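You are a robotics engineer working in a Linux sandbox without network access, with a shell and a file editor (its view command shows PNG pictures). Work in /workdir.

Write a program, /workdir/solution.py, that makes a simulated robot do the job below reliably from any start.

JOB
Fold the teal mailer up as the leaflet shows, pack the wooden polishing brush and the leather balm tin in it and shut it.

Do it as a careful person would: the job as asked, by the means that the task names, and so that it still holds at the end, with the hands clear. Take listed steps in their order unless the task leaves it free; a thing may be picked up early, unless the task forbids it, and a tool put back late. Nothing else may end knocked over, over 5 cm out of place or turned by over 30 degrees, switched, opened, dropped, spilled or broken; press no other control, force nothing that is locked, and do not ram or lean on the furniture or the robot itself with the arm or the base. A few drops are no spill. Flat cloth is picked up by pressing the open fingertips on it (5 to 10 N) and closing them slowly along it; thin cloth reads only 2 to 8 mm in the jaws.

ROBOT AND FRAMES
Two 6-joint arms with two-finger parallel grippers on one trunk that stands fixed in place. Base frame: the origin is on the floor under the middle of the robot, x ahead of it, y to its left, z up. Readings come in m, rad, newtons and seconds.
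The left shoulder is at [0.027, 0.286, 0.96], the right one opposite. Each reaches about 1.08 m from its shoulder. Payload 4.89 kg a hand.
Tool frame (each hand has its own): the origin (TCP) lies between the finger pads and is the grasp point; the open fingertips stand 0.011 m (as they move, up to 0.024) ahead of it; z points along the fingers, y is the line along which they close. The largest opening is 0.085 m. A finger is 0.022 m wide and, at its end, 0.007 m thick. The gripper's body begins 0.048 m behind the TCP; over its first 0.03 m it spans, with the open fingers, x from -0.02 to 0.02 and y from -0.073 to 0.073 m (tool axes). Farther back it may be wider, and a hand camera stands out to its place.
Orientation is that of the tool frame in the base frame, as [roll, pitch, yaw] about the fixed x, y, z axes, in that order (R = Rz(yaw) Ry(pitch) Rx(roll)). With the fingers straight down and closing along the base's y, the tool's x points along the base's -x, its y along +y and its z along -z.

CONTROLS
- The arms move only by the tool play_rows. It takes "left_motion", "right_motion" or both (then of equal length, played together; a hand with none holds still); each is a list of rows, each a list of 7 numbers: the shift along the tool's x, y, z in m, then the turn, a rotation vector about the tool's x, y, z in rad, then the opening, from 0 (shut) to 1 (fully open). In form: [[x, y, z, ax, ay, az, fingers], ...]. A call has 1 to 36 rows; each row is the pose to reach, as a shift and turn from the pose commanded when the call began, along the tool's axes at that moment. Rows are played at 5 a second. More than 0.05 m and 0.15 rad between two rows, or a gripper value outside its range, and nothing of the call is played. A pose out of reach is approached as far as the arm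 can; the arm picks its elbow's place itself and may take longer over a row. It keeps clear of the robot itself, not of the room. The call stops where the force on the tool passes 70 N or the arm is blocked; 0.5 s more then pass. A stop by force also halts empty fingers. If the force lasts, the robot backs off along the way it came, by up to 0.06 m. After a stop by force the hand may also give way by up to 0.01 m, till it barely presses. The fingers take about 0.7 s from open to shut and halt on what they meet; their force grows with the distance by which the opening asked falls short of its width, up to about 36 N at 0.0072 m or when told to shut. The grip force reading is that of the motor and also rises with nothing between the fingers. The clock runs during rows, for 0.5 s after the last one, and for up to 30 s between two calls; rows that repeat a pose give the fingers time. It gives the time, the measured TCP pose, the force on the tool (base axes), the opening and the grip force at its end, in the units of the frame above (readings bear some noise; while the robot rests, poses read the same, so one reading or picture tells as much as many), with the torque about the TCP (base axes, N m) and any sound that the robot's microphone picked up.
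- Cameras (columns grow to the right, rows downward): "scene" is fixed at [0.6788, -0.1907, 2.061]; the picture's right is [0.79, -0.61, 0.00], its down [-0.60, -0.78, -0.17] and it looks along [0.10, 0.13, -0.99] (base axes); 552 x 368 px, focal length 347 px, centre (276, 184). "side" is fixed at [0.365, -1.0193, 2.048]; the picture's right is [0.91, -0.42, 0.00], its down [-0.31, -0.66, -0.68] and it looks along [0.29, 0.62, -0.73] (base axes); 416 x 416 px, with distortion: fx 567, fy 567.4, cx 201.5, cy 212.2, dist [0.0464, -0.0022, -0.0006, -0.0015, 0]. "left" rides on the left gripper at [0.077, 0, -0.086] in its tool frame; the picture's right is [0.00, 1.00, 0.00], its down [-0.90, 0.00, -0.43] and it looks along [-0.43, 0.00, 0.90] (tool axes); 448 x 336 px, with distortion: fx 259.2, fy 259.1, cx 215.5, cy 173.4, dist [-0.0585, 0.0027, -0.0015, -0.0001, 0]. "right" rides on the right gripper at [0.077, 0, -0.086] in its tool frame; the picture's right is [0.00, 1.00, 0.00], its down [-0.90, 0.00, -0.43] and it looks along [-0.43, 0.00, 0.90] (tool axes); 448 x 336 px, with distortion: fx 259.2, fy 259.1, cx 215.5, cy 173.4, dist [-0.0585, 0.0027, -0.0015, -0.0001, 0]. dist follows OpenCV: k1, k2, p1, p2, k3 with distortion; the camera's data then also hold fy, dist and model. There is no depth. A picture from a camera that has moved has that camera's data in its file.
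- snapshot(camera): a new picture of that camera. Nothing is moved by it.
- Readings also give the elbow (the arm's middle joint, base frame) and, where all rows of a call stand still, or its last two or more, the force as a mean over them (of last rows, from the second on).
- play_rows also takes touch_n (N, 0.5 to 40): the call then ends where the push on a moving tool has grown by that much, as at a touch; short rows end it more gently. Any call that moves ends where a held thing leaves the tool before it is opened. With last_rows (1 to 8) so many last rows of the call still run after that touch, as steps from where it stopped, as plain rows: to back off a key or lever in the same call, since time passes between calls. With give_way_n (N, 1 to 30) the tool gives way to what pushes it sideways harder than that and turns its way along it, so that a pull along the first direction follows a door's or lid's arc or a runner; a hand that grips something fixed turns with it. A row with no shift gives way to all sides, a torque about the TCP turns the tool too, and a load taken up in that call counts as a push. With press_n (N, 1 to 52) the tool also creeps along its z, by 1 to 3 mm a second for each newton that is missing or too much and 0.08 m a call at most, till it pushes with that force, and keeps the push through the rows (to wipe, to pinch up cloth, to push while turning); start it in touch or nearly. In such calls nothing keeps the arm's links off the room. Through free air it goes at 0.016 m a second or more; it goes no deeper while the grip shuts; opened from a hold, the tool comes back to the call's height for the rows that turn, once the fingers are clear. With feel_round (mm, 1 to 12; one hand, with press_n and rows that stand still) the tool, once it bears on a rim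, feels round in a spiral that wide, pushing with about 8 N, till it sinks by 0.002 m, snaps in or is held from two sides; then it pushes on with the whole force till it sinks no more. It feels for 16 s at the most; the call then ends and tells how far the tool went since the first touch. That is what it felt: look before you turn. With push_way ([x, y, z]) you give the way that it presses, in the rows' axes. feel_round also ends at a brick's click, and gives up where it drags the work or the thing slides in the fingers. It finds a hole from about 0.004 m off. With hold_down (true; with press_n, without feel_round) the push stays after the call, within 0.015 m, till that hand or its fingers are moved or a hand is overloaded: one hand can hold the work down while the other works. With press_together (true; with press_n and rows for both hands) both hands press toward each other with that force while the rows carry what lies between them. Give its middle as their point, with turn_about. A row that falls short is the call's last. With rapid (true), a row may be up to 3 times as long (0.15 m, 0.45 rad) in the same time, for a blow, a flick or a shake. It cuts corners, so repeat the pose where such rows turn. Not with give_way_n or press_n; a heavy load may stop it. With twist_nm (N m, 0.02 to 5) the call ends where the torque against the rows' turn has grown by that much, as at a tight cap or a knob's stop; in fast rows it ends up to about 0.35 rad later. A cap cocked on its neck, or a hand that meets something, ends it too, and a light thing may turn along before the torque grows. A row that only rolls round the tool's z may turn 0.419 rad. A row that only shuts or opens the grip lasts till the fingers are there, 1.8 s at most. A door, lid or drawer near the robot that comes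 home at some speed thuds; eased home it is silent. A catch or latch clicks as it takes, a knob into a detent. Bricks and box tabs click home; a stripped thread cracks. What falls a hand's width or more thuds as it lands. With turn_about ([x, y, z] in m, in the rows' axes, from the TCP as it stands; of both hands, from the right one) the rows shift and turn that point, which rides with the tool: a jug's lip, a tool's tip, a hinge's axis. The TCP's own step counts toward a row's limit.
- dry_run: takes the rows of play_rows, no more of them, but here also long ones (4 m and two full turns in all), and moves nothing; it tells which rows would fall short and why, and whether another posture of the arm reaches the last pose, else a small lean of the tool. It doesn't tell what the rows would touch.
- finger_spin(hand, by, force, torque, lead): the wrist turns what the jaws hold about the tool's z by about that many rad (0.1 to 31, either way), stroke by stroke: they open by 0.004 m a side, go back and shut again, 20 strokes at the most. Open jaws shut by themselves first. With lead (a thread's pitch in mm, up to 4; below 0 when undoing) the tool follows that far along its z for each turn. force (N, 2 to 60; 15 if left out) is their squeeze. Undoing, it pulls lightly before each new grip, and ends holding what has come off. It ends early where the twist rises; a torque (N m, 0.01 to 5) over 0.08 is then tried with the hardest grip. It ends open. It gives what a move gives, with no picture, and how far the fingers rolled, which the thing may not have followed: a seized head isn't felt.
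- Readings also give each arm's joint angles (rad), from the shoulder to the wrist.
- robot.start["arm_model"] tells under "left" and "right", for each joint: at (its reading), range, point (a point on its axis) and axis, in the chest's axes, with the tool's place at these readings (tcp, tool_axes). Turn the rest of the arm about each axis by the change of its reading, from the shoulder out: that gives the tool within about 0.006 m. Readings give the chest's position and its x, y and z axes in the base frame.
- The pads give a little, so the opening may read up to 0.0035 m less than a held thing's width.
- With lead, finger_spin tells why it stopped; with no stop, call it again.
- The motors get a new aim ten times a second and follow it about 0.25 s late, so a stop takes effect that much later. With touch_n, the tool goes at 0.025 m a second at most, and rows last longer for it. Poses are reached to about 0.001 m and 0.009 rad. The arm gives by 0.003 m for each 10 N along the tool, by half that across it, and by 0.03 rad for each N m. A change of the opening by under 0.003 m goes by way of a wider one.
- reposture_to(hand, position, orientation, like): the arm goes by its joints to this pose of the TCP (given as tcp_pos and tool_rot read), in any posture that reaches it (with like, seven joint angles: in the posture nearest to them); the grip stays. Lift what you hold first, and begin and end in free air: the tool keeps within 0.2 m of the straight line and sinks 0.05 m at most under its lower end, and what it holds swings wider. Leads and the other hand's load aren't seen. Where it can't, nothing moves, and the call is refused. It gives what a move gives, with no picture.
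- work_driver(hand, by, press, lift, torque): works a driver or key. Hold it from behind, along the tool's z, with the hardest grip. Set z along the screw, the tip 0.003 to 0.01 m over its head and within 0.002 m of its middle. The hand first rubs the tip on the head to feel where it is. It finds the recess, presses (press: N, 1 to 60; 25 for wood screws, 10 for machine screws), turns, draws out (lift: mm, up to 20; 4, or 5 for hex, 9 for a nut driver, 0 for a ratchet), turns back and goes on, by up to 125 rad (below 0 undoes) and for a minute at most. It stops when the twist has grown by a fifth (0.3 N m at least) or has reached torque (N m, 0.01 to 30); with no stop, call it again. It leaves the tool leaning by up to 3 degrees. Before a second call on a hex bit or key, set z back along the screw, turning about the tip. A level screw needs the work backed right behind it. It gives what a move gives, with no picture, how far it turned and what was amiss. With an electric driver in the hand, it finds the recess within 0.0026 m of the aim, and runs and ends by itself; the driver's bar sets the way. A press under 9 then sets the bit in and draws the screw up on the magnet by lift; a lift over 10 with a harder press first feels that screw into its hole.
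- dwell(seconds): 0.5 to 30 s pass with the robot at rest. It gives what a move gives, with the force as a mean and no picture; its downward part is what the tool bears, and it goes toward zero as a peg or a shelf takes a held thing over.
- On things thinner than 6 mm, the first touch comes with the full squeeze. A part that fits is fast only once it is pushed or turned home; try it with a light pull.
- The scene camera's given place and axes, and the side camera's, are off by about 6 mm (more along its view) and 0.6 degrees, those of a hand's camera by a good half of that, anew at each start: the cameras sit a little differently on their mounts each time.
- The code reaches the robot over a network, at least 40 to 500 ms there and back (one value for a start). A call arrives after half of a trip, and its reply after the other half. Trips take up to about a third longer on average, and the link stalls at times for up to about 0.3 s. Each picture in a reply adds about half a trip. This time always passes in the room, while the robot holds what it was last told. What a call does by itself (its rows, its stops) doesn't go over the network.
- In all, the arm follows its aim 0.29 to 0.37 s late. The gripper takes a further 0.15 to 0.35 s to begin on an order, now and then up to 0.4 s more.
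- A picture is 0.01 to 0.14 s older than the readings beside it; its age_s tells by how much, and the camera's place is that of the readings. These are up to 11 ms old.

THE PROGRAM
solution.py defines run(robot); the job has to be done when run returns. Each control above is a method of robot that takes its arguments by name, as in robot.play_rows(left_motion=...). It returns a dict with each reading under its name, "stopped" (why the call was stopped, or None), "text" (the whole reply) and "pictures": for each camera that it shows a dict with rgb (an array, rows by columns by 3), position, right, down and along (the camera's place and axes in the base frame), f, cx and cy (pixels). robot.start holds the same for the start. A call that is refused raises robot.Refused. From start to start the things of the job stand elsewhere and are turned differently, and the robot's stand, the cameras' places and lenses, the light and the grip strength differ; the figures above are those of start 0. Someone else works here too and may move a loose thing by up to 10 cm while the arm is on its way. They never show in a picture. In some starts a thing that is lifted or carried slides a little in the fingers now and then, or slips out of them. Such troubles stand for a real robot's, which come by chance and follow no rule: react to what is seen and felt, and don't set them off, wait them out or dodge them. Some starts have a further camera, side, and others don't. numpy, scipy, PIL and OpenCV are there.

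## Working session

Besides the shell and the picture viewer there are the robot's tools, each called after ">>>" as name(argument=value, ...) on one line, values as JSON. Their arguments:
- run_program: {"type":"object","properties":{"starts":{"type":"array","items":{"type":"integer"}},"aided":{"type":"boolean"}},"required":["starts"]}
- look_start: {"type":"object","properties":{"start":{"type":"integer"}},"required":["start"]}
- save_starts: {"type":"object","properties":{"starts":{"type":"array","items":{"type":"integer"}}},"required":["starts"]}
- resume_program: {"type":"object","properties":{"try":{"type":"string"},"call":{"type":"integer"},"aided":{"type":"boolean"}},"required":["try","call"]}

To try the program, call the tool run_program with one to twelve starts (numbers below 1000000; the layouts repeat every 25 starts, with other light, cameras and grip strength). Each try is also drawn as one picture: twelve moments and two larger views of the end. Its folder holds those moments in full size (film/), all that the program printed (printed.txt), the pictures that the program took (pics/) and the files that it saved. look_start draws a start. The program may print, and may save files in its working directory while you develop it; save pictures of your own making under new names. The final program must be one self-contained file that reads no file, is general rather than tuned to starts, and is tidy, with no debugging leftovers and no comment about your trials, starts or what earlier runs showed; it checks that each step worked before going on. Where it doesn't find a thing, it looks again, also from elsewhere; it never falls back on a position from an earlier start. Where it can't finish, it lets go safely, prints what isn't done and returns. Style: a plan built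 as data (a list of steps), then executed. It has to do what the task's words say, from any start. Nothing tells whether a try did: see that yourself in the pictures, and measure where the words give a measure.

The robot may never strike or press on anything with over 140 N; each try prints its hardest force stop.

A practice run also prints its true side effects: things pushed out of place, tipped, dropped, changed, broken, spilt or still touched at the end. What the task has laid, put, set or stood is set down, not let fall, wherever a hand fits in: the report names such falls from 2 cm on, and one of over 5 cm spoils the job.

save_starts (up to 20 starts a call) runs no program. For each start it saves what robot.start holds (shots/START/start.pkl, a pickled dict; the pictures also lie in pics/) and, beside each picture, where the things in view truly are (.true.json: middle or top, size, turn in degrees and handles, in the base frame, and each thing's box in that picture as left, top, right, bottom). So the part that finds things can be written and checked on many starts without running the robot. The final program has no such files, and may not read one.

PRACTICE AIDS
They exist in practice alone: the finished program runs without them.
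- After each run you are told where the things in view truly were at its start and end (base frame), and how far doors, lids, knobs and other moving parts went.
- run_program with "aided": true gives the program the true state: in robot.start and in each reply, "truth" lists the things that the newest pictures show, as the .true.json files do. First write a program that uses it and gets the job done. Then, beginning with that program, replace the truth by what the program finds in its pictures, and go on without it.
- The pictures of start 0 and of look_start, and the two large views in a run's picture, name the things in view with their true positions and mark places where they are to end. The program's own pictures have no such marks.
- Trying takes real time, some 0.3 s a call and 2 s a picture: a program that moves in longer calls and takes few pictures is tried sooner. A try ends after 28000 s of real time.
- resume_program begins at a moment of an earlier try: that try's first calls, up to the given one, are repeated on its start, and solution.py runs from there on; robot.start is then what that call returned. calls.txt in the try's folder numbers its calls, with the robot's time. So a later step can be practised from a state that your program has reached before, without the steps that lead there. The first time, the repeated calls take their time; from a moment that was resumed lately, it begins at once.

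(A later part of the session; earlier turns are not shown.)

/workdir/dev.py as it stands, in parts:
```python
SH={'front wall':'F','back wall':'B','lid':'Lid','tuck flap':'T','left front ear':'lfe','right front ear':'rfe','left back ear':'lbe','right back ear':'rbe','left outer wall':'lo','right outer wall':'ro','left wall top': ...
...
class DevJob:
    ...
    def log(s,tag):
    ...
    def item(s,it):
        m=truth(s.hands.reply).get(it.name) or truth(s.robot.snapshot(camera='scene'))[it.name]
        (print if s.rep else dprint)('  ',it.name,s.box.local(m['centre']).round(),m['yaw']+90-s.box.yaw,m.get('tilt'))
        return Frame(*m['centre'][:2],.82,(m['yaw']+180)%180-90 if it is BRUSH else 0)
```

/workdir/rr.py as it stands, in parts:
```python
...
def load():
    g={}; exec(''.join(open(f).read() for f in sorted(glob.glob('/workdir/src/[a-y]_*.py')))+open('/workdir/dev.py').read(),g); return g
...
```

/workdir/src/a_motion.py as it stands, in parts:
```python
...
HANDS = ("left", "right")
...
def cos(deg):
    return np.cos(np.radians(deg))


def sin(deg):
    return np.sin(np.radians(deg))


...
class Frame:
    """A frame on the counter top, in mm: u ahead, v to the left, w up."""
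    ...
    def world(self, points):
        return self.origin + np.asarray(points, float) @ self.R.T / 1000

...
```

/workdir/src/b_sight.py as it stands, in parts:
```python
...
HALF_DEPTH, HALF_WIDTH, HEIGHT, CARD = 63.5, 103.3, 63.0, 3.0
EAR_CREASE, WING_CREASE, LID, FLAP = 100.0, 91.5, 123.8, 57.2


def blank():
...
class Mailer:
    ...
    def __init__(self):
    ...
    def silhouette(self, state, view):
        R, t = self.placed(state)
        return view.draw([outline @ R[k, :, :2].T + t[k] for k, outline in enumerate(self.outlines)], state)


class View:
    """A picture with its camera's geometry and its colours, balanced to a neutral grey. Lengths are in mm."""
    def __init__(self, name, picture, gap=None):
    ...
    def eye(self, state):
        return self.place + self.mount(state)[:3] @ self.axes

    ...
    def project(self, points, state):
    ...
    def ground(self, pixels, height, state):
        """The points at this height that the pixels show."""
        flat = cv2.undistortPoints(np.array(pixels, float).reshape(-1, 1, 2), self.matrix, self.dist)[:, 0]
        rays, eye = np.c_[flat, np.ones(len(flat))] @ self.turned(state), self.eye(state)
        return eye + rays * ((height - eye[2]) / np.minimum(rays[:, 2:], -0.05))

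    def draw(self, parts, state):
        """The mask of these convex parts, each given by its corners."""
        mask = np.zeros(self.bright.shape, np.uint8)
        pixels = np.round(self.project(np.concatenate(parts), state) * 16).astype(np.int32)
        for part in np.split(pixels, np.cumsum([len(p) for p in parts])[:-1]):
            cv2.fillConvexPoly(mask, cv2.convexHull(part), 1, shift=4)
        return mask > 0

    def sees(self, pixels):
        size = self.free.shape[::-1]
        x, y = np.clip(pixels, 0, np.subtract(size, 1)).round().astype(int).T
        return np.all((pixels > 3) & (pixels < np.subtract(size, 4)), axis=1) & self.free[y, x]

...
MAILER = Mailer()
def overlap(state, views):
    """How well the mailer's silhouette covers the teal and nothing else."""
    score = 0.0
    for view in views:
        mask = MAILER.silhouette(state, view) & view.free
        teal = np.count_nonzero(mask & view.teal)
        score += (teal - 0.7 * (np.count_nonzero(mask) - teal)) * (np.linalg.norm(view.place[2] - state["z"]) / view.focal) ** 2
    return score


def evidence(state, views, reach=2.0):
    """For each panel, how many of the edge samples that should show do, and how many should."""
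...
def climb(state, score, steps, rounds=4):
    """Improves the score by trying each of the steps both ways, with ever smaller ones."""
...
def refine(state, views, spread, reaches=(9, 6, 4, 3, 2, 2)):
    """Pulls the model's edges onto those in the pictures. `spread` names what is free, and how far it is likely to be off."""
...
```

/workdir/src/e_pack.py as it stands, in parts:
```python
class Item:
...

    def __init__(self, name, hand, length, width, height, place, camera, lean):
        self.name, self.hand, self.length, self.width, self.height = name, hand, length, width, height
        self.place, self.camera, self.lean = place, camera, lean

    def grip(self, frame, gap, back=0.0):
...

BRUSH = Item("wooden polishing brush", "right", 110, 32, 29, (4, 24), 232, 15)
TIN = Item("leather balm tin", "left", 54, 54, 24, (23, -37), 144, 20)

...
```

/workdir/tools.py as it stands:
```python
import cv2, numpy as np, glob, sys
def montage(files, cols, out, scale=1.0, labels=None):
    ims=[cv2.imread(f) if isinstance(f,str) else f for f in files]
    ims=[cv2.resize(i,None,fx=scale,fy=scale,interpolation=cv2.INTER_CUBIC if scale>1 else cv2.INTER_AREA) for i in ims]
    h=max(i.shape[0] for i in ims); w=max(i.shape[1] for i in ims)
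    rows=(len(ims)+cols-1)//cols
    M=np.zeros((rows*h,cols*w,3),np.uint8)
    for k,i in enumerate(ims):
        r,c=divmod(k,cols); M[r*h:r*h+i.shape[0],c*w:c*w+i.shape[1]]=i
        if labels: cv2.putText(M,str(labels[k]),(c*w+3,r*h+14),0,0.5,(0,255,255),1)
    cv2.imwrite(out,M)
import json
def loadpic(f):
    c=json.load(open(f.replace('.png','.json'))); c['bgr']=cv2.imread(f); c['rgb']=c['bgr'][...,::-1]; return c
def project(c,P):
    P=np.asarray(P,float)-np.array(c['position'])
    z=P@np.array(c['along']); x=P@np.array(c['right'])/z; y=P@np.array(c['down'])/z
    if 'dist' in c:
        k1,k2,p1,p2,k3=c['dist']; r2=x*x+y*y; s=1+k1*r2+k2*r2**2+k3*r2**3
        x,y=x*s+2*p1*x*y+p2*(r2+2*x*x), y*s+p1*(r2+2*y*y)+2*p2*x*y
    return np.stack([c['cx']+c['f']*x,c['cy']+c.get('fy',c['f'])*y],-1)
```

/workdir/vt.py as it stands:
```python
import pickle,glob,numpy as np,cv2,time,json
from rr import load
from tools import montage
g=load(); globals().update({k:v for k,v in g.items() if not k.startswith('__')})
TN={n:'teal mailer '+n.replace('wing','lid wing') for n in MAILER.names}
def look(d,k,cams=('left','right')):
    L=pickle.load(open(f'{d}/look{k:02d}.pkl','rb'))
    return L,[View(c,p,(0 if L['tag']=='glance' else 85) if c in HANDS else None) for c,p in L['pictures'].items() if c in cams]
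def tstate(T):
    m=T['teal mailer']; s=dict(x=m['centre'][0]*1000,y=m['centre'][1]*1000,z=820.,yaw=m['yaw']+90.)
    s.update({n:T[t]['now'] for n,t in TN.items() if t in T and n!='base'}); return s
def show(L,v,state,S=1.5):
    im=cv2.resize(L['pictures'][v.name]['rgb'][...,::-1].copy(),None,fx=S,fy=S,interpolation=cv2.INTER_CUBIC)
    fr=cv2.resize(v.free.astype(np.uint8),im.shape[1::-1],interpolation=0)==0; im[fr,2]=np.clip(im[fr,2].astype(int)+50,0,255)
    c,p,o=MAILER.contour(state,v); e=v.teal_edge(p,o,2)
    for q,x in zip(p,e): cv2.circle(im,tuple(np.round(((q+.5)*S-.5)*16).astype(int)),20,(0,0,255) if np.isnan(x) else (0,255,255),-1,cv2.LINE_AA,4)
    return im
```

```bash
cd /workdir && grep -h -o -i "[^.]*\(out of reach\|short\)[^.]*\." runs/*/printed.txt runs/*/log.txt 2>/dev/null | sed 's/.*\]//' | sed 's/[0-9.]\+/N/g' | cut -c1-200 | sort | uniq -c | sort -rn | head -8; grep -h STOP runs/03*/log.txt | cut -c1-170 | sort | uniq -c | head; grep -h -i "reach" runs/*/printed.txt runs/*/log.txt | cut -c1-330 | tail -3
cat >> src/b_sight.py <<'E'


def match(state, views):
    """How well the mailer's edges agree with the pictures."""
    found, due = evidence(state, views).sum(1)
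    return found - 0.7 * (due - found)


def search(state, views, yaws, **free):
    """Lays the mailer on the largest patch of teal, whichever of these ways round fits best."""
    count, labels, stats, centres = cv2.connectedComponentsWithStats(views[0].teal.astype(np.uint8))
    if count < 2:
        return state
    x, y, _ = views[0].ground(centres[1 + stats[1:, cv2.CC_STAT_AREA].argmax()], state["z"], state)[0]
    trials = []
    for yaw in yaws:
        trial = {**state, "x": x, "y": y, "yaw": yaw}
        shown = np.argwhere(MAILER.silhouette(trial, views[0]))[:, ::-1]
        if len(shown):
            dx, dy, _ = views[0].ground(shown.mean(0), state["z"], state)[0] - (x, y, 0)
            trials.append({**trial, "x": x - dx, "y": y - dy})

    def score(trial):
        return overlap(trial, views)
    best = sorted(trials + [state], key=score)[-3:]
    return max((climb(trial, score, {"x": 16, "y": 16, "yaw": 8, **free}) for trial in best), key=score)


def counter_edge(state, views):
    """The counter's front edge: the one straight line at the counter's height that shows in all the views."""
    xs, ys = np.arange(state["x"] - 330, state["x"] - 10), np.arange(-420.0, 421, 10)
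    points = np.array([(x, y, state["z"]) for y in ys for x in xs])
    steps = np.zeros((len(ys), len(xs)), np.float32)
    for view in views:
        pixels = view.project(points, state)
        at = pixels.reshape(len(ys), len(xs), 2).astype(np.float32)
        shade = np.log(cv2.remap(view.bright, at, None, cv2.INTER_LINEAR) + 10)
        card = cv2.remap(cv2.dilate(view.teal.astype(np.uint8), np.ones((9, 9))), at, None, cv2.INTER_NEAREST) > 0
        steps += np.minimum(abs(np.gradient(shade, axis=1)), 0.12) * (view.sees(pixels).reshape(card.shape) & ~card)
    steps = cv2.GaussianBlur(steps, (9, 1), 1.5)
    yaws = np.arange(-12, 12.1, 0.25)
    sums = np.array([sum(np.interp(xs - y * np.tan(np.radians(yaw)), xs, row, 0, 0) for y, row in zip(ys, steps)) for yaw in yaws])
    turn, place = np.unravel_index(sums.argmax(), sums.shape)
    return Frame(xs[place] / 1000, 0, state["z"] / 1000, yaws[turn]), sums
E
python3 - <<'E'
import re
s=open('/workdir/src/b_sight.py').read()
s=s.replace('''        score += (teal - 0.7 * (np.count_nonzero(mask) - teal)) * (np.linalg.norm(view.place[2] - state["z"]) / view.focal) ** 2''','''        score += teal - 0.7 * (np.count_nonzero(mask) - teal)''')
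open('/workdir/src/b_sight.py','w').write(s)
E
cat > t20.py <<'E'
from vt import *
for d in sorted(glob.glob('runs/030_start*')):
    n=d.split('start')[1]; s=pickle.load(open(f'v/cal{n}.pk','rb')); V=[]
    for k in (1,2,3): V+=look(d,k,('left','right','scene'))[1]
    t0=time.time(); f,S=counter_edge(s,V); p=S.max(0); k=p.argmax(); q=p.copy(); q[max(0,k-8):k+9]=0
    print(n,f.origin.round(4),f.yaw,round(p[k],1),'next',round(q.max(),1),q.argmax()-k,p[k-5:k+6].round(0),round(time.time()-t0,1))
for n in range(25):
    r=pickle.load(open(f'shots/{n}/start.pkl','rb')); T={t['name']:t for t in json.load(open(f'shots/{n}/pics/000_scene.true.json'))} if 1 else 0
    t=tstate(T); V=[View('scene',r['pictures']['scene'])]; t0=time.time()
    s=search(dict(x=0,y=0,z=760.,yaw=0),V,range(-180,180,15),z=40); s1=refine(s,V,dict(x=50,y=50,z=50,yaw=20)); e=evidence(s1,V).sum(1)
    print(n,[int(round(s[k]-t[k])) for k in('x','y','z','yaw')],[int(round(s1[k]-t[k])) for k in('x','y','z','yaw')],round(e[0]/e[1],2),round(time.time()-t0,1),end=' | ')
E
python3 t20.py
```

```text
      2 left hand out of reach, approached as far as the arm can: row N (row N: joint N at its end (N is at the shoulder); short by N
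58 t=24 ([-1, -3, 1], -2, 0)  L [0, 0, 0] R [-2, 0, 16] l[27, 14, -34] r[-3, 1, 8] w 0 62  left hand out of reach, approached as far as the arm can: row 2 (row 2: joint 3 at its end (1 is at the should
138 t=26 ([-1, -3, 1], -2, 0)  L [0, 0, 0] R [-3, 0, 16] l[107, 24, -17] r[-3, 1, 8] w 0 62  left hand out of reach, approached as far as the arm can: row 2 (row 2: joint 3 at its end (1 is at the should
rel t=34 ([-1, -3, 1], -2, 0)  L [1, 1, 0] R [-2, 0, 17] l[8, -65, -28] r[-3, 1, 8] w 0 62  left hand out of reach, approached as far as the arm can: row 1 (row 1: joint 3 at its end (1 is at the should
1 [0.5966 0.     0.82  ] 0.0 19.0 next 11.7 -11 [12. 13. 14. 15. 18. 19. 19. 17. 14. 12. 11.] 0.2
12 [0.5967 0.     0.82  ] 0.0 17.7 next 11.2 -9 [11. 13. 14. 15. 17. 18. 17. 15. 12. 11.  9.] 0.1
16 [0.5968 0.     0.82  ] 0.25 16.1 next 9.2 -12 [10. 11. 12. 13. 15. 16. 16. 14. 12. 10. 10.] 0.1
2 [0.5969 0.     0.82  ] 0.25 16.0 next 8.1 -14 [11. 11. 11. 14. 16. 16. 15. 12. 10.  9.  8.] 0.1
20 [0.5964 0.     0.82  ] 0.0 13.1 next 7.5 9 [ 9.  9.  9. 11. 13. 13. 13. 12. 10.  9.  9.] 0.1
23 [0.595 0.    0.82 ] -0.25 13.5 next 7.4 -9 [ 9.  9. 10. 11. 13. 14. 13. 12. 10.  9.  9.] 0.1
5 [0.596 0.    0.82 ] -0.25 17.0 next 8.4 -9 [11. 12. 12. 13. 16. 17. 16. 14. 12. 10.  9.] 0.1
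8 [0.5964 0.     0.82  ] 0.0 15.2 next 8.2 -12 [ 9. 10. 11. 12. 14. 15. 15. 13. 11. 10.  9.] 0.2Traceback (most recent call last):
  File "/workdir/t20.py", line 8, in <module>
    r=pickle.load(open(f'shots/{n}/start.pkl','rb')); T={t['name']:t for t in json.load(open(f'shots/{n}/pics/000_scene.true.json'))} if 1 else 0
                                                         ~^^^^^^^^
TypeError: string indices must be integers, not 'str'
```

```bash
cd /workdir && python3 -c "
import json; j=json.load(open('shots/0/pics/000_scene.true.json')); print(type(j),list(j)[:5]); print([t['name'] for t in j[list(j)[-1]]])" ; sed -i "s|T={t\['name'\]:t for t in json.load(open(f'shots/{n}/pics/000_scene.true.json'))} if 1 else 0|T={t['name']:t for t in json.load(open(f'shots/{n}/pics/000_scene.true.json'))['things']}|; s|^for d in sorted(glob.glob('runs/030_start\*')):|for d in []:|" t20.py; python3 t20.py
```

```text
<class 'dict'> ['time_s', 'things']
['teal mailer', 'wooden polishing brush', 'teal mailer inside', 'leather balm tin', 'teal mailer left front ear', 'teal mailer left inner wall', 'teal mailer left wall top', 'teal mailer left outer wall', 'teal mailer front wall', 'teal mailer left back ear', 'teal mailer back wall', 'yellow polishing cloth', 'teal mailer left lid wing']
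0 [-1, 5, 25, 0] [-2, 6, 17, 0] 0.93 0.3 | 1 [-19, -1, 10, -1] [-20, -3, 7, -1] 0.94 0.2 | 2 [4, 0, 0, 0] [2, -1, -1, 0] 0.94 0.3 | 3 [-2, -1, 10, 0] [-4, -2, 4, 0] 0.94 0.3 | 4 [11, -6, 20, -1] [10, -7, 14, 0] 0.94 0.3 | 5 [9, -1, 25, -1] [9, -1, 19, -1] 0.92 0.3 | 6 [-5, 4, 15, 0] [-5, 1, 9, 0] 0.94 0.3 | 7 [-1, 4, -5, 0] [-3, 3, -7, 0] 0.94 0.2 | 8 [-3, 0, 10, 0] [-4, -1, 2, 0] 0.93 0.3 | 9 [3, -3, 10, 1] [2, -5, 5, 1] 0.95 0.3 | 10 [6, 1, 5, -1] [4, 1, -1, -1] 0.91 0.3 | 11 [-8, 7, 15, 0] [-10, 8, 6, 0] 0.93 0.3 | 12 [9, 8, 15, 0] [10, 8, 5, 0] 0.92 0.3 | 13 [6, 12, 10, 1] [5, 12, 5, 1] 0.94 0.3 | 14 [2, -22, 10, 0] [1, -23, 4, 0] 0.95 0.3 | 15 [6, 3, 20, 0] [5, 1, 9, -1] 0.92 0.3 | 16 [3, -23, 15, 0] [2, -22, 6, 0] 0.94 0.3 | 17 [0, 1, 10, 1] [0, -1, 0, 1] 0.94 0.3 | 18 [-4, 9, 20, 0] [-4, 9, 9, 0] 0.92 0.4 | 19 [20, -6, 10, 0] [19, -7, 6, 0] 0.96 0.3 | 20 [-6, 4, 20, 0] [-9, 5, 13, 0] 0.92 0.3 | 21 [0, 1, 15, 0] [-1, -1, 11, 0] 0.93 0.3 | 22 [1, 21, 15, -1] [0, 21, 6, -1] 0.94 0.3 | 23 [13, -11, 10, 1] [11, -11, 3, 1] 0.94 0.3 | 24 [7, -6, 20, 0] [7, -3, 3, 0] 0.92 0.3 | 
```

```bash
cd /workdir && python3 - <<'E'
s=open('src/b_sight.py').read()
s=s.replace('''    return Frame(xs[place] / 1000, 0, state["z"] / 1000, yaws[turn]), sums
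''','''    return Frame((xs[place] - BEVEL) / 1000, 0, state["z"] / 1000, yaws[turn])
''')
s=s.replace('''EAR_CREASE, WING_CREASE, LID, FLAP = 100.0, 91.5, 123.8, 57.2
''','''EAR_CREASE, WING_CREASE, LID, FLAP = 100.0, 91.5, 123.8, 57.2
BEVEL = 4.0          # how far the counter's rounded nose stands out from the line that shows
''')
s+='''

def agreement(state, views):
    """The share of the mailer's edges that show where they should."""
    found, due = evidence(state, views).sum(1)
    return found / max(due, 50)


def track(state, views, result):
    """Fits the mailer's place and folds, trying `result` done, partly done and not done."""
    def part(shares):
        return {**state, **{name: state[name] + (angle - state[name]) * share for (name, angle), share in zip(result.items(), shares)}}

    def fit(trial, reaches=(9, 6, 4, 3, 2, 2)):
        folds = {name: 10 if name in result else 4 for name in MAILER.names if trial[name] > 10 or name in result or name == "lid"}
        return refine(trial, views, {"x": 30, "y": 30, "yaw": 15, **folds}, reaches)

    def score(trial):
        return match(trial, views)
    ones = np.ones(len(result))
    state = {**state, **{key: value for key, value in fit(part(ones)).items() if key in ("x", "y", "yaw")}}
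    if agreement(fit(part(ones)), views) < 0.7:
        state = {**state, **{key: value for key, value in search(part(ones), views, state["yaw"] + np.arange(-60, 61, 15)).items()
                             if key in ("x", "y", "yaw")}}
    shares = {tuple(ones * share) for share in (1, 0.75, 0.5, 0.25, 0)} | {tuple(row) for row in 1 - np.eye(len(result))}
    best = max((fit(part(row)) for row in shares), key=score)
    return fit(climb(best, score, dict.fromkeys(result, 24), 3), (4, 3, 2))
'''
open('src/b_sight.py','w').write(s)
E
cat > t21.py <<'E'
from vt import *
import sys
from t17x import EXP
rng=np.random.default_rng(0)
SHN={n:SH[n.replace('wing','lid wing')] for n in MAILER.names[1:]}
def rep(s,res,V,t): return ' '.join(f"{SHN[q]}={s[q]:.0f}" for q in res)+f" [{agreement(s,V):.2f}]"+(f" POSE {s['x']-t['x']:.0f},{s['y']-t['y']:.0f},{s['yaw']-t['yaw']:.0f}" if max(abs(s[q]-t[q]) for q in('x','y','yaw'))>2 else '')
for n in sys.argv[2:]:
    d='runs/030_start'+n; s=pickle.load(open(f'v/cal{n}.pk','rb')); s.update(dict.fromkeys(MAILER.names,0.)); out=[];neg=[]; t0=time.time(); prev=5
    for k in [6,7,8,9,11,12,13,15,16,17,24]:
        if n=='8' and k>17: break
        res=EXP[k]
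        def off(s,t):
            s=dict(s)
            for q,e in(('x',8),('y',8),('yaw',6)): s[q]=t[q]+rng.uniform(-e,e)*(float(sys.argv[1]) if q!='yaw' else min(4,float(sys.argv[1])))
            return s
        L,V=look(d,{11:10,15:14,24:23}.get(k,k-1)); t=tstate(L['truth']); neg.append(f'{k}: '+rep(track(off(s,t),V,res),res,V,t))
        L,V=look(d,k); t=tstate(L['truth']); s=track(off(s,t),V,res); out.append(f'{k}: '+rep(s,res,V,t))
    print(n,'POS',' | '.join(out),round(time.time()-t0,1)); print(n,'NEG',' | '.join(neg))
E
cat > t17x.py <<'E'
EXP={6:{'back wall':74},7:{'front wall':79},8:{'right front ear':81,'right back ear':78},9:{'left front ear':81,'left back ear':78},
 11:{'left outer wall':52,'left wall top':20,'left inner wall':13},
 12:{'front wall':89,'back wall':85,'left front ear':90,'left back ear':90,'left outer wall':90,'left wall top':93,'left inner wall':87},
 13:{'right front ear':90,'right back ear':90,'right outer wall':90,'right wall top':93,'right inner wall':87},15:{'left wing':101},16:{'right wing':101},17:{'tuck flap':44},24:{'back wall':90,'lid':91,'tuck flap':88}}
E
(OMP_NUM_THREADS=1 python3 t21.py 1 2 8 > v/o1.txt & OMP_NUM_THREADS=1 python3 t21.py 10 23 > v/o2.txt; wait; cat v/o1.txt v/o2.txt)
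```

```text
2 POS 6: B=79 [0.91] | 7: F=78 [0.93] | 8: rfe=79 rbe=78 [0.87] | 9: lfe=80 lbe=81 [0.87] | 11: lo=51 lt=28 li=7 [0.86] | 12: F=90 B=90 lfe=102 lbe=84 lo=84 lt=76 li=76 [0.89] | 13: rfe=85 rbe=85 ro=91 rt=94 ri=87 [0.91] | 15: lw=100 [0.94] | 16: rw=101 [0.94] | 17: T=44 [0.95] | 24: B=91 Lid=116 T=88 [0.95] 50.0
2 NEG 6: B=1 [0.95] | 7: F=0 [0.91] | 8: rfe=-2 rbe=-0 [0.93] | 9: lfe=-1 lbe=-1 [0.87] | 11: lo=-0 lt=2 li=-1 [0.87] | 12: F=71 B=71 lfe=79 lbe=82 lo=51 lt=28 li=6 [0.86] | 13: rfe=75 rbe=78 ro=-0 rt=-0 ri=0 [0.89] | 15: lw=7 [0.91] | 16: rw=0 [0.93] | 17: T=1 [0.94] | 24: B=84 Lid=2 T=44 [0.94]
8 POS 6: B=80 [0.91] | 7: F=79 [0.94] | 8: rfe=82 rbe=78 [0.84] | 9: lfe=80 lbe=80 [0.88] | 11: lo=53 lt=14 li=20 [0.88] | 12: F=79 B=79 lfe=77 lbe=81 lo=53 lt=56 li=51 [0.87] | 13: rfe=90 rbe=78 ro=48 rt=57 ri=52 [0.87] | 15: lw=59 [0.90] | 16: rw=46 [0.86] | 17: T=46 [0.91] 43.4
8 NEG 6: B=0 [0.95] | 7: F=3 [0.89] | 8: rfe=-1 rbe=0 [0.94] | 9: lfe=-1 lbe=-1 [0.83] | 11: lo=0 lt=-0 li=1 [0.89] | 12: F=72 B=71 lfe=78 lbe=81 lo=52 lt=17 li=17 [0.88] | 13: rfe=77 rbe=78 ro=-0 rt=2 ri=1 [0.88] | 15: lw=8 [0.89] | 16: rw=-0 [0.90] | 17: T=5 [0.86]
23 POS 6: B=79 [0.91] | 7: F=78 [0.92] | 8: rfe=78 rbe=78 [0.87] | 9: lfe=79 lbe=81 [0.84] | 11: lo=53 lt=10 li=23 [0.78] | 12: F=89 B=88 lfe=113 lbe=84 lo=85 lt=78 li=56 [0.88] | 13: rfe=108 rbe=85 ro=85 rt=79 ri=58 [0.90] | 15: lw=100 [0.91] | 16: rw=100 [0.93] | 17: T=45 [0.94] | 24: B=92 Lid=91 T=88 [0.93] 59.3
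23 NEG 6: B=0 [0.95] | 7: F=3 [0.90] | 8: rfe=-2 rbe=-0 [0.92] | 9: lfe=-1 lbe=-1 [0.87] | 11: lo=0 lt=-0 li=-0 [0.88] | 12: F=72 B=71 lfe=78 lbe=81 lo=51 lt=24 li=10 [0.77] | 13: rfe=72 rbe=79 ro=-1 rt=2 ri=0 [0.90] | 15: lw=7 [0.92] | 16: rw=0 [0.93] | 17: T=2 [0.93] | 24: B=89 Lid=91 T=76 [0.35] POSE 40,-38,-90
```

```bash
cd /workdir && python3 - <<'E'
s=open('src/b_sight.py').read()
i=s.index('def track(')
s=s[:i]+'''def track(state, views, result):
    """Fits the mailer's place and folds. The angles of `result` stand unless other ones fit the pictures clearly better."""
    def fit(trial, loose=4):
        folds = {name: loose if name in result else 4 for name in MAILER.names if trial[name] > 10 or name in result or name == "lid"}
        return refine(trial, views, {"x": 30, "y": 30, "yaw": 15, **folds})

    def score(trial):
        return match(trial, views)

    def part(shares):
        angles = {name: state[name] + (result[name] - state[name]) * share for name, share in zip(result, shares)}
        return {**state, **angles, **{key: best[key] for key in ("x", "y", "yaw")}}
    guesses = [{**state, **result}, state] if result else [state]
    best = max(map(fit, guesses), key=score)
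    if agreement(best, views) < 0.7:
        best = max((fit(search(guess, views, state["yaw"] + np.arange(-60, 61, 15))) for guess in guesses), key=score)
    if not result:
        return fit(best)
    ones = np.ones(len(result))
    wanted = fit(part(ones))
    shares = {tuple(ones * share) for share in (0.75, 0.5, 0.25, 0)} | {tuple(row) for row in 1 - np.eye(len(result))}
    other = max((fit(part(row), 10) for row in shares), key=score)
    other = fit(climb(other, score, dict.fromkeys(result, 16), 3))
    track.margin = score(other) - score(wanted)
    return other if score(other) > score(wanted) + 20 else wanted
'''
open('src/b_sight.py','w').write(s)
s=open('t21.py').read()
s=s.replace('[{agreement(s,V):.2f}]','[{agreement(s,V):.2f} m{track.margin:.0f}]')
open('t21.py','w').write(s)
E
(OMP_NUM_THREADS=1 python3 t21.py 1 2 8 1 20 > v/o1.txt & OMP_NUM_THREADS=1 python3 t21.py 10 23 5 12 16 > v/o2.txt; wait; cat v/o1.txt v/o2.txt | grep POS\ ; cat v/o1.txt v/o2.txt | grep NEG | sed 's/[a-zA-Z]*=[-0-9]* //g')
```

```text
2 POS 6: B=79 [0.91 m0] | 7: F=78 [0.94 m-6] | 8: rfe=79 rbe=78 [0.87 m-3] | 9: lfe=80 lbe=80 [0.87 m-16] | 11: lo=52 lt=21 li=13 [0.85 m1] | 12: F=90 B=90 lfe=90 lbe=90 lo=89 lt=93 li=87 [0.90 m-1] | 13: rfe=90 rbe=90 ro=91 rt=93 ri=87 [0.90 m-3] | 15: lw=101 [0.92 m2] | 16: rw=101 [0.93 m1] | 17: T=44 [0.94 m3] | 24: B=92 Lid=91 T=88 [0.93 m-0] 62.5
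8 POS 6: B=79 [0.90 m2] | 7: F=79 [0.94 m-68] | 8: rfe=82 rbe=78 [0.84 m2] | 9: lfe=80 lbe=79 [0.88 m-6] | 11: lo=52 lt=21 li=14 [0.88 m-8] | 12: F=79 B=79 lfe=79 lbe=83 lo=53 lt=57 li=50 [0.88 m93] | 13: rfe=90 rbe=82 ro=48 rt=57 ri=52 [0.87 m77] | 15: lw=59 [0.90 m68] | 16: rw=46 [0.85 m71] | 17: T=46 [0.91 m1] 42.8
1 POS 6: B=80 [0.90 m0] | 7: F=78 [0.92 m3] | 8: rfe=81 rbe=78 [0.83 m2] | 9: lfe=81 lbe=80 [0.85 m8] | 11: lo=53 lt=20 li=13 [0.84 m8] | 12: F=90 B=90 lfe=90 lbe=90 lo=90 lt=93 li=87 [0.88 m-6] | 13: rfe=90 rbe=90 ro=90 rt=93 ri=87 [0.88 m-0] | 15: lw=101 [0.92 m6] | 16: rw=101 [0.93 m0] | 17: T=44 [0.95 m-10] | 24: B=91 Lid=98 T=85 [0.94 m20] 54.8
20 POS 6: B=80 [0.90 m0] | 7: F=79 [0.91 m-71] | 8: rfe=81 rbe=79 [0.83 m-3] | 9: lfe=81 lbe=83 [0.87 m2] | 11: lo=52 lt=21 li=13 [0.86 m-2] | 12: F=87 B=86 lfe=100 lbe=83 lo=88 lt=81 li=31 [0.89 m28] | 13: rfe=90 rbe=90 ro=90 rt=93 ri=87 [0.84 m12] | 15: lw=101 [0.91 m-7] | 16: rw=101 [0.92 m5] | 17: T=44 [0.93 m-4] | 24: B=91 Lid=91 T=88 [0.93 m-8] 55.8
23 POS 6: B=79 [0.91 m2] | 7: F=78 [0.92 m5] | 8: rfe=78 rbe=78 [0.87 m-1] | 9: lfe=79 lbe=80 [0.84 m-9] | 11: lo=52 lt=20 li=13 [0.78 m0] | 12: F=89 B=88 lfe=90 lbe=90 lo=90 lt=93 li=87 [0.89 m-2] | 13: rfe=90 rbe=90 ro=90 rt=93 ri=87 [0.93 m-2] | 15: lw=100 [0.93 m2] | 16: rw=100 [0.93 m0] | 17: T=45 [0.94 m1] | 24: B=92 Lid=91 T=88 [0.94 m2] 87.6
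5 POS 6: B=79 [0.92 m-2] | 7: F=79 [0.94 m0] | 8: rfe=79 rbe=79 [0.89 m-0] | 9: lfe=79 lbe=81 [0.90 m-2] | 11: lo=52 lt=20 li=14 [0.85 m-2] | 12: F=89 B=86 lfe=90 lbe=90 lo=89 lt=93 li=87 [0.91 m10] | 13: rfe=90 rbe=90 ro=90 rt=93 ri=87 [0.91 m14] | 15: lw=100 [0.92 m-2] | 16: rw=101 [0.92 m0] | 17: T=44 [0.94 m-2] | 24: B=91 Lid=91 T=88 [0.93 m19] 78.6
12 POS 6: B=80 [0.91 m0] | 7: F=78 [0.93 m2] | 8: rfe=79 rbe=77 [0.87 m-5] | 9: lfe=79 lbe=80 [0.87 m-1] | 11: lo=52 lt=20 li=13 [0.84 m-4] | 12: F=90 B=86 lfe=90 lbe=90 lo=90 lt=93 li=87 [0.89 m17] | 13: rfe=90 rbe=90 ro=90 rt=93 ri=87 [0.91 m10] | 15: lw=101 [0.93 m0] | 16: rw=101 [0.92 m2] | 17: T=45 [0.94 m-1] | 24: B=90 Lid=91 T=88 [0.95 m1] 77.6
16 POS 6: B=79 [0.92 m0] | 7: F=78 [0.94 m-2] | 8: rfe=80 rbe=79 [0.93 m-4] | 9: lfe=84 lbe=79 [0.94 m-16] | 11: lo=53 lt=19 li=12 [0.87 m1] | 12: F=89 B=86 lfe=90 lbe=90 lo=89 lt=93 li=87 [0.91 m-4] | 13: rfe=90 rbe=90 ro=90 rt=93 ri=87 [0.93 m-18] | 15: lw=99 [0.92 m-2] | 16: rw=102 [0.95 m0] | 17: T=46 [0.94 m-1] | 24: B=92 Lid=91 T=88 [0.95 m1] 79.7
2 NEG 6: [0.95 m332] | 7: [0.91 m183] | 8: [0.94 m78] | 9: [0.87 m57] | 11: [0.88 m130] | 12: [0.86 m147] | 13: [0.89 m79] | 15: [0.91 m72] | 16: [0.92 m75] | 17: [0.93 m93] | 24: [0.93 m204]
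8 NEG 6: [0.95 m330] | 7: [0.90 m179] | 8: [0.94 m78] | 9: [0.84 m62] | 11: [0.89 m130] | 12: [0.88 m194] | 13: [0.88 m85] | 15: [0.90 m69] | 16: [0.90 m70] | 17: [0.86 m88]
1 NEG 6: [0.93 m321] | 7: [0.90 m188] | 8: [0.92 m72] | 9: [0.83 m51] | 11: [0.88 m129] | 12: [0.85 m134] | 13: [0.89 m93] | 15: [0.90 m64] | 16: [0.92 m81] | 17: [0.93 m96] | 24: [0.94 m207]
20 NEG 6: [0.93 m322] | 7: [0.90 m180] | 8: [0.90 m64] | 9: [0.82 m66] | 11: [0.89 m138] | 12: [0.85 m156] | 13: [0.88 m89] | 15: [0.87 m60] | 16: [0.91 m76] | 17: [0.92 m89] | 24: [0.95 m211]
23 NEG 6: [0.95 m330] | 7: [0.90 m181] | 8: [0.92 m69] | 9: [0.86 m51] | 11: [0.87 m116] | 12: [0.78 m115] | 13: [0.90 m83] | 15: [0.93 m79] | 16: [0.93 m72] | 17: [0.94 m100] | 24: [0.94 m204]
5 NEG 6: [0.95 m330] | 7: [0.92 m180] | 8: [0.95 m69] | 9: [0.89 m64] | 11: [0.89 m132] | 12: [0.86 m141] | 13: [0.92 m97] | 15: [0.92 m75] | 16: [0.92 m72] | 17: [0.92 m99] | 24: [0.93 m200]
12 NEG 6: [0.94 m324] | 7: [0.91 m180] | 8: [0.94 m76] | 9: [0.87 m54] | 11: [0.88 m129] | 12: [0.84 m132] | 13: [0.89 m86] | 15: [0.93 m78] | 16: [0.92 m68] | 17: [0.92 m95] | 24: [0.95 m208]
16 NEG 6: [0.94 m329] | 7: [0.92 m190] | 8: [0.95 m72] | 9: [0.93 m67] | 11: [0.90 m125] | 12: [0.88 m174] | 13: [0.91 m110] | 15: [0.92 m64] | 16: [0.91 m72] | 17: [0.94 m96] | 24: [0.94 m195]
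```

```bash
cd /workdir && python3 - <<'E'
s=open('src/b_sight.py').read()
s=s.replace('''    track.margin = score(other) - score(wanted)
    return other if score(other) > score(wanted) + 20 else wanted''','''    return other if score(other) > score(wanted) + 35 else wanted''')
s+='''

def rounded_block(length, width, low, high, radius):
    return np.array([(a * (length / 2 - du), b * (width / 2 - dv), w) for a in (1, -1) for b in (1, -1) for du, dv, w in (
        (radius, 0, low), (0, radius, low), (radius, 0, high - radius), (0, radius, high - radius), (radius, radius, high))])


def disc(diameter, height):
    return np.array([(diameter / 2 * cos(a), diameter / 2 * sin(a), height) for a in range(0, 360, 15)])


def wood(view):
    return (view.cool < -0.06) & (view.warm > 0.06) & (view.warm < 0.34) & (view.bright > 55)


def green(view):
    return (view.cool > 0.08) & (view.warm > 0.055) & (view.warm < 0.22)


def patches(mask):
    """The outlines of a mask's patches, without specks and thin lines."""
    mask = cv2.morphologyEx(mask.astype(np.uint8), cv2.MORPH_CLOSE, np.ones((3, 3)))
    cv2.drawContours(mask, cv2.findContours(mask, cv2.RETR_EXTERNAL, cv2.CHAIN_APPROX_NONE)[0], -1, 1, cv2.FILLED)
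    mask = cv2.morphologyEx(mask, cv2.MORPH_OPEN, np.ones((4, 4)))
    return mask, cv2.findContours(mask, cv2.RETR_EXTERNAL, cv2.CHAIN_APPROX_NONE)[0]


def locate(item, views, state, floor, allowed, rise=0):
    """The frame under the item, which stands at about the height `floor` at an allowed place; None if it does not show."""
    seen = [patches(item.colour(view) & view.free) for view in views]
    soft = [cv2.GaussianBlur(mask.astype(np.float32), (0, 0), 1.5) for mask, _ in seen]
    extent = np.ptp(item.shape, axis=0)[:2]

    def frame(pose):
        return Frame(pose["x"] / 1000, pose["y"] / 1000, pose["z"] / 1000, pose["yaw"])

    def cover(pose):
        masks = [view.draw([frame(pose).world(item.shape) * 1000], state) & view.free for view in views]
        return [image[mask].mean() if mask.any() else 0.0 for image, mask in zip(soft, masks)]
    found = []
    for view, (_, outlines) in zip(views, seen):
        for outline in outlines:
            (x, y), sides, yaw = cv2.minAreaRect(view.ground(outline, floor + item.height - 3, state)[:, :2].astype(np.float32))
            ratio = np.sort(sides)[::-1] / extent
            if allowed(np.array([x, y, floor]) / 1000) and 0.7 < ratio[0] < 1.35 and 0.6 < ratio[1] < 1.8:
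                pose = {"x": x, "y": y, "z": floor, "yaw": yaw + 90 * (sides[0] < sides[1])}
                found.append(climb(pose, lambda p: sum(cover(p)), {"x": 4, "y": 4, "yaw": 4, "z": rise}))
    found = [pose for pose in found if max(cover(pose)) > 0.6]
    return frame(max(found, key=lambda p: sum(cover(p)))) if found else None
'''
open('src/b_sight.py','w').write(s)
s=open('src/e_pack.py').read()
s=s.replace('''    def __init__(self, name, hand, length, width, height, place, camera, lean):
        self.name, self.hand, self.length, self.width, self.height = name, hand, length, width, height
        self.place, self.camera, self.lean = place, camera, lean
''','''    def __init__(self, name, hand, size, colour, shape, place, camera, lean):
        self.name, self.hand, (self.length, self.width, self.height) = name, hand, size
        self.colour, self.shape = colour, shape
        self.place, self.camera, self.lean = place, camera, lean
''')
s=s.replace('''"right", 110, 32, 29, (4, 24)''','''"right", (110, 32, 29), wood, rounded_block(110, 32, 15, 29, 4), (4, 24)''').replace('''"left", 54, 54, 24, (23''','''"left", (54, 54, 24), green, disc(47, 23.5), (23''')
open('src/e_pack.py','w').write(s)
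E
cat > t22.py <<'E'
from vt import *
def err(f,t,it):
    if f is None: return 'NONE'
    d=(f.origin-t['centre'])*1000
    return f"{d[0]:.0f},{d[1]:.0f}"+(f",{(f.yaw-t['yaw'])%180-90:.0f}" if it is BRUSH else '')+f"z{f.origin[2]*1000-820:.0f}"
for d in sorted(glob.glob('runs/030_start*'))[:-1]:
    n=d.split('start')[1]; s=pickle.load(open(f'v/cal{n}.pk','rb')); o=[]; t0=time.time()
    for it,k,c,z,r in ((BRUSH,17,('scene',),820,0),(BRUSH,18,('right',),820,0),(BRUSH,19,('right',),820,0),(BRUSH,20,HANDS,823,0),(BRUSH,23,HANDS,823,4),(TIN,20,('scene',),820,0),(TIN,21,('left',),820,0),(TIN,22,('left',),820,0),(TIN,23,HANDS,823,0),(TIN,23,HANDS,823,4)):
        L,V=look(d,k,c); o.append(err(locate(it,V,s,z,lambda p:.6<p[0]<1.1,r),L['truth'][it.name],it))
    print(n,' | '.join(o),round(time.time()-t0,1))
for n in range(25):
    r=pickle.load(open(f'shots/{n}/start.pkl','rb')); T={t['name']:t for t in json.load(open(f'shots/{n}/pics/000_scene.true.json'))['things']}
    V=[View('scene',r['pictures']['scene'])]
    print(n,*[err(locate(it,V,{},820,lambda p:.6<p[0]<1.1),T[it.name],it) if it.name in T else 'hidden' for it in (BRUSH,TIN)],end=' | ')
E
python3 t22.py
```

```text
1 -1,-2,-0z0 | 2,1,-0z0 | 2,1,-0z0 | 2,4,-1z3 | 2,4,-3z5 | -0,-6z0 | 2,1z0 | 1,-0z0 | -0,2z3 | -1,2z4 1.4
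12 -2,-1,-3z0 | 3,0,0z0 | 2,1,0z0 | 3,2,-2z3 | 2,1,-0z4 | -1,-5z0 | 1,0z0 | 1,0z0 | 1,0z3 | 1,0z3 1.2
16 2,-2,3z0 | -25,-261,-56z0 | 3,1,-0z0 | 4,4,1z3 | 2,3,0z6 | -4,-6z0 | 2,-0z0 | 1,-0z0 | 1,0z3 | 0,1z4 1.4
2 0,0,-2z0 | 2,2,0z0 | 3,2,-0z0 | 4,3,-3z3 | 3,3,1z5 | 0,-4z0 | 2,1z0 | 1,-0z0 | 2,1z3 | 2,1z3 1.3
20 6,-2,0z0 | 1,2,-0z0 | 1,2,-0z0 | 4,4,-2z3 | 2,4,-2z5 | NONE | 2,1z0 | 1,1z0 | 2,1z3 | -0,1z5 1.2
23 -9,-2,-2z0 | 2,1,0z0 | 1,1,-0z0 | 3,3,-2z3 | 2,6,-2z3 | -6,-3z0 | 1,1z0 | -0,1z0 | 1,2z3 | 1,2z3 1.2
5 -6,-2,-1z0 | -101,-234,-57z0 | 2,-0,-0z0 | 2,3,-3z3 | 2,3,-1z5 | -3,-3z0 | 2,0z0 | 0,0z0 | 1,1z3 | 1,1z3 1.4
0 6,1,-2z0 -4,8z0 | 1 -15,-6,-2z0 -18,-7z0 | 2 2,-1,-1z0 2,-6z0 | 3 1,-1,4z0 -9,-6z0 | 4 -44,-325,-0z0 6,-6z0 | 5 6,-8,-2z0 9,-1z0 | 6 -10,-4,-1z0 -7,1z0 | 7 -0,6,-0z0 -7,-5z0 | 8 -5,1,0z0 -7,-2z0 | 9 1,-9,4z0 -6,-4z0 | 10 -2,3,-4z0 8,-7z0 | 11 3,8,-1z0 -9,5z0 | 12 11,6,-2z0 9,5z0 | 13 5,11,2z0 -3,12z0 | 14 -7,-26,-1z0 -1,-24z0 | 15 0,-4,-6z0 5,1z0 | 16 4,-29,-0z0 -2,-27z0 | 17 -1,-3,-0z0 -3,-4z0 | 18 -9,5,-6z0 -3,7z0 | 19 153,-291,-2z0 15,-7z0 | 20 -1,2,1z0 NONE | 21 -4,-5,-0z0 -9,1z0 | 22 -4,18,-3z0 2,22z0 | 23 9,-14,-5z0 2,-12z0 | 24 -145,-299,-34z0 10,-9z0 | 
```

```bash
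cd /workdir && python3 - <<'E'
s=open('src/b_sight.py').read()
s=s.replace("(view.cool < -0.06) & (view.warm > 0.06) & (view.warm < 0.34) & (view.bright > 55)","(view.cool < -0.06) & (view.warm > -0.6 * view.cool) & (view.warm < -2.3 * view.cool) & (view.bright > 55)")
s=s.replace("(view.cool > 0.08) & (view.warm > 0.055) & (view.warm < 0.22)","(view.cool > 0.065) & (view.warm > 0.03 + 0.08 * view.cool) & (view.warm < 0.22)")
open('src/b_sight.py','w').write(s)
E
cat > t23.py <<'E'
from vt import *
D={BRUSH:[],TIN:[]}; ims=[]
for d in sorted(glob.glob('runs/030_start*'))[:-1]:
    n=d.split('start')[1]; s=pickle.load(open(f'v/cal{n}.pk','rb'))
    for it,k,c in ((BRUSH,18,('right',)),(BRUSH,19,('right',)),(BRUSH,23,HANDS),(TIN,21,('left',)),(TIN,22,('left',)),(TIN,23,HANDS)):
        L,V=look(d,k,c); t=L['truth'][it.name]; f=Frame(*t['centre'][:2],t['foot_top_z'][0],t['yaw']+90)
        for v in V:
            m=patches(it.colour(v)&v.free)[0]>0; near=cv2.dilate(v.draw([f.world(it.shape)*1000],s).astype(np.uint8),np.ones((15,15)))>0; D[it].append((v,s,f,m&near))
            if n=='2':
                im=L['pictures'][v.name]['rgb'][...,::-1].copy(); x,y=v.project(f.world([[0,0,20]])*1000,s)[0].astype(int); S=3
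                im=cv2.resize(im,None,fx=S,fy=S,interpolation=cv2.INTER_CUBIC)
                for mm,col in((m,(0,0,255)),(v.draw([f.world(it.shape)*1000],s),(0,255,255))): cv2.drawContours(im,cv2.findContours(cv2.resize(mm.astype(np.uint8),None,fx=S,fy=S,interpolation=0),0,1)[0],-1,col,1)
                im=cv2.copyMakeBorder(im,200,200,200,200,0); ims.append(im[y*S:y*S+400,x*S+50:x*S+350])
def iou(it,sh): return np.mean([(lambda a:(a&m).sum()/(a|m).sum())(v.draw([f.world(sh)*1000],s)) for v,s,f,m in D[it]])
p=climb(dict(length=110,width=32,low=15,high=29,radius=4),lambda p:iou(BRUSH,rounded_block(**p)),dict(length=2,width=2,low=2,high=2,radius=2),3); print(p,iou(BRUSH,rounded_block(**p)),iou(BRUSH,BRUSH.shape))
p=climb(dict(diameter=47,height=23.5),lambda p:iou(TIN,disc(**p)),dict(diameter=2,height=2),3); print(p,iou(TIN,disc(**p)))
montage(ims,4,'v/a.png')
E
python3 t23.py
```

```text
{'length': np.float64(111.0), 'width': np.float64(31.0), 'low': np.float64(22.0), 'high': 29, 'radius': 4} 0.8844983186968147 0.8506278426294127
{'diameter': 47, 'height': np.float64(24.0)} 0.9223128527118397
```

View /workdir/v/a.png

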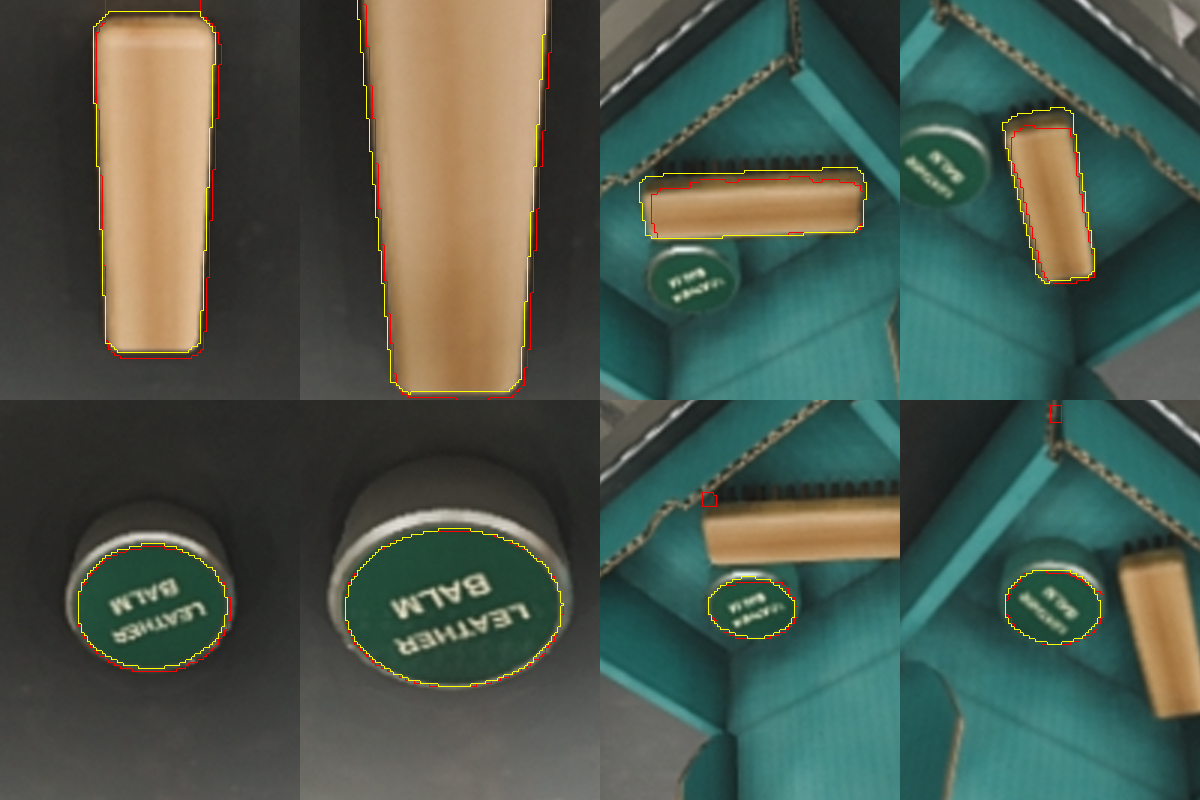

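```bash
cd /workdir && python3 - <<'E'
s=open('src/b_sight.py').read()
s=s.replace("(view.bright > 55)","(view.bright > 70)")
i=s.index('def locate(')
s=s[:i]+'''def locate(item, views, state, floor, allowed, rise=0):
    """The frame under the item, which stands at about the height `floor` at an allowed place; None if it does not show."""
    seen = [patches(item.colour(view) & view.free) for view in views]
    soft = [cv2.GaussianBlur(mask.astype(np.float32), (0, 0), 1.5) for mask, _ in seen]
    extent = np.ptp(item.shape, axis=0)[:2]

    def frame(pose):
        return Frame(pose["x"] / 1000, pose["y"] / 1000, pose["z"] / 1000, pose["yaw"])

    def drawn(pose, view):
        return view.draw([frame(pose).world(item.shape) * 1000], state) & view.free

    def score(pose):
        masks = [drawn(pose, view) for view in views]
        return sum(image[mask].sum() / np.sqrt(np.count_nonzero(mask) + 1) for image, mask in zip(soft, masks))
    best, likeness = None, 0.55
    for view, (mask, outlines) in zip(views, seen):
        for outline in outlines:
            (x, y), sides, yaw = cv2.minAreaRect(view.ground(outline, floor + item.height - 3, state)[:, :2].astype(np.float32))
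            ratio = np.sort(sides)[::-1] / extent
            if allowed(np.array([x, y, floor]) / 1000) and 0.7 < ratio[0] < 1.35 and 0.6 < ratio[1] < 1.8:
                pose = {"x": x, "y": y, "z": floor, "yaw": yaw + 90 * (sides[0] < sides[1])}
                pose = climb(pose, score, {"x": 4, "y": 4, "yaw": 4, "z": rise})
                patch, model = cv2.drawContours(np.zeros_like(mask), [outline], 0, 1, cv2.FILLED) > 0, drawn(pose, view)
                common = np.count_nonzero(patch & model) / np.count_nonzero(patch | model)
                if common > likeness:
                    best, likeness = frame(pose), common
    locate.likeness = likeness
    return best
'''
open('src/b_sight.py','w').write(s)
s=open('src/e_pack.py').read()
s=s.replace("rounded_block(110, 32, 15, 29, 4)","rounded_block(110, 32, 19, 29, 4)").replace("disc(47, 23.5)","disc(47, 24)")
open('src/e_pack.py','w').write(s)
s=open('t22.py').read()
s=s.replace('''+f"z{f.origin[2]*1000-820:.0f}"''','''+f"z{f.origin[2]*1000-820:.0f} {locate.likeness:.2f}"''')
open('t22.py','w').write(s)
E
python3 t22.py
```

```text
1 -1,-2,-1z0 0.91 | 0,2,-0z0 0.97 | 0,1,-1z0 0.99 | 1,3,-0z3 0.88 | -1,3,1z6 0.87 | -0,-6z0 0.86 | 1,0z0 0.97 | -0,0z0 0.99 | -0,2z3 0.93 | -2,2z5 0.93 1.3
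12 -2,-1,0z0 0.96 | 1,1,0z0 0.98 | 0,1,0z0 0.97 | 1,2,-0z3 0.88 | -0,2,1z6 0.87 | -2,-5z0 0.98 | 1,0z0 0.98 | -0,0z0 0.98 | -1,0z3 0.89 | -1,0z3 0.89 1.2
16 2,-4,-1z0 0.87 | 1,1,0z0 0.98 | 1,1,-0z0 0.98 | 1,3,1z3 0.86 | 1,2,1z6 0.86 | -3,-7z0 0.82 | 1,0z0 0.97 | -0,0z0 0.98 | -1,0z3 0.90 | -1,0z3 0.90 1.1
2 -1,-2,-2z0 0.91 | 1,1,-0z0 0.99 | 1,1,-0z0 0.98 | 3,4,0z3 0.86 | 2,3,-0z5 0.86 | -0,-5z0 0.86 | 1,1z0 0.95 | -0,0z0 0.99 | 1,1z3 0.94 | 0,1z4 0.94 1.2
20 5,-4,-4z0 0.90 | 0,2,-0z0 0.96 | 0,2,-0z0 0.98 | 2,3,-2z3 0.83 | 1,3,1z7 0.83 | 4,-4z0 0.81 | 2,1z0 0.98 | 0,1z0 0.98 | 0,1z3 0.92 | -0,1z4 0.92 1.3
23 -11,-2,-1z0 0.91 | -0,2,-0z0 0.98 | -1,1,-0z0 0.98 | 2,3,-2z3 0.83 | -1,3,-0z7 0.84 | -7,-2z0 0.88 | -0,1z0 0.97 | -1,1z0 0.99 | -2,2z3 0.96 | -2,2z4 0.95 1.5
5 -8,-1,1z0 0.97 | 1,1,-0z0 0.98 | 1,1,-0z0 0.98 | 2,3,-1z3 0.85 | -0,2,-0z6 0.85 | -3,-3z0 0.97 | 1,1z0 0.97 | -0,0z0 0.99 | -0,1z3 0.95 | -0,1z3 0.95 1.5
0 2,2,0z0 0.94 -4,6z0 0.93 | 1 -21,-8,-2z0 0.94 -18,-7z0 0.87 | 2 2,-2,-2z0 0.90 1,-7z0 0.85 | 3 -1,-3,1z0 0.83 -8,-6z0 0.84 | 4 7,-12,-4z0 0.88 7,-7z0 0.96 | 5 4,-8,-0z0 0.96 9,0z0 0.95 | 6 -11,-3,2z0 0.95 -7,1z0 0.97 | 7 -5,4,-1z0 0.87 -8,-5z0 0.89 | 8 -8,-1,0z0 0.95 -8,-4z0 0.87 | 9 1,-6,2z0 0.97 -6,-4z0 0.82 | 10 3,0,-4z0 0.91 8,-6z0 0.83 | 11 -0,8,-4z0 0.91 -11,5z0 0.82 | 12 9,5,1z0 0.95 10,4z0 0.97 | 13 4,11,1z0 0.90 -3,11z0 0.97 | 14 -8,-26,-2z0 0.92 -1,-24z0 0.96 | 15 -4,-2,0z0 0.95 5,2z0 0.96 | 16 7,-26,-2z0 0.94 1,-28z0 0.80 | 17 -5,-0,0z0 0.99 -3,-3z0 0.97 | 18 -9,6,-1z0 0.96 -3,8z0 0.96 | 19 15,-10,-0z0 0.93 15,-8z0 0.94 | 20 -5,2,0z0 0.88 -4,5z0 0.76 | 21 -4,-5,0z0 0.96 -7,0z0 0.88 | 22 -1,17,-0z0 0.96 3,20z0 0.97 | 23 3,-13,-0z0 0.92 2,-12z0 0.88 | 24 3,-7,-2z0 0.91 10,-8z0 0.87 | 
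```

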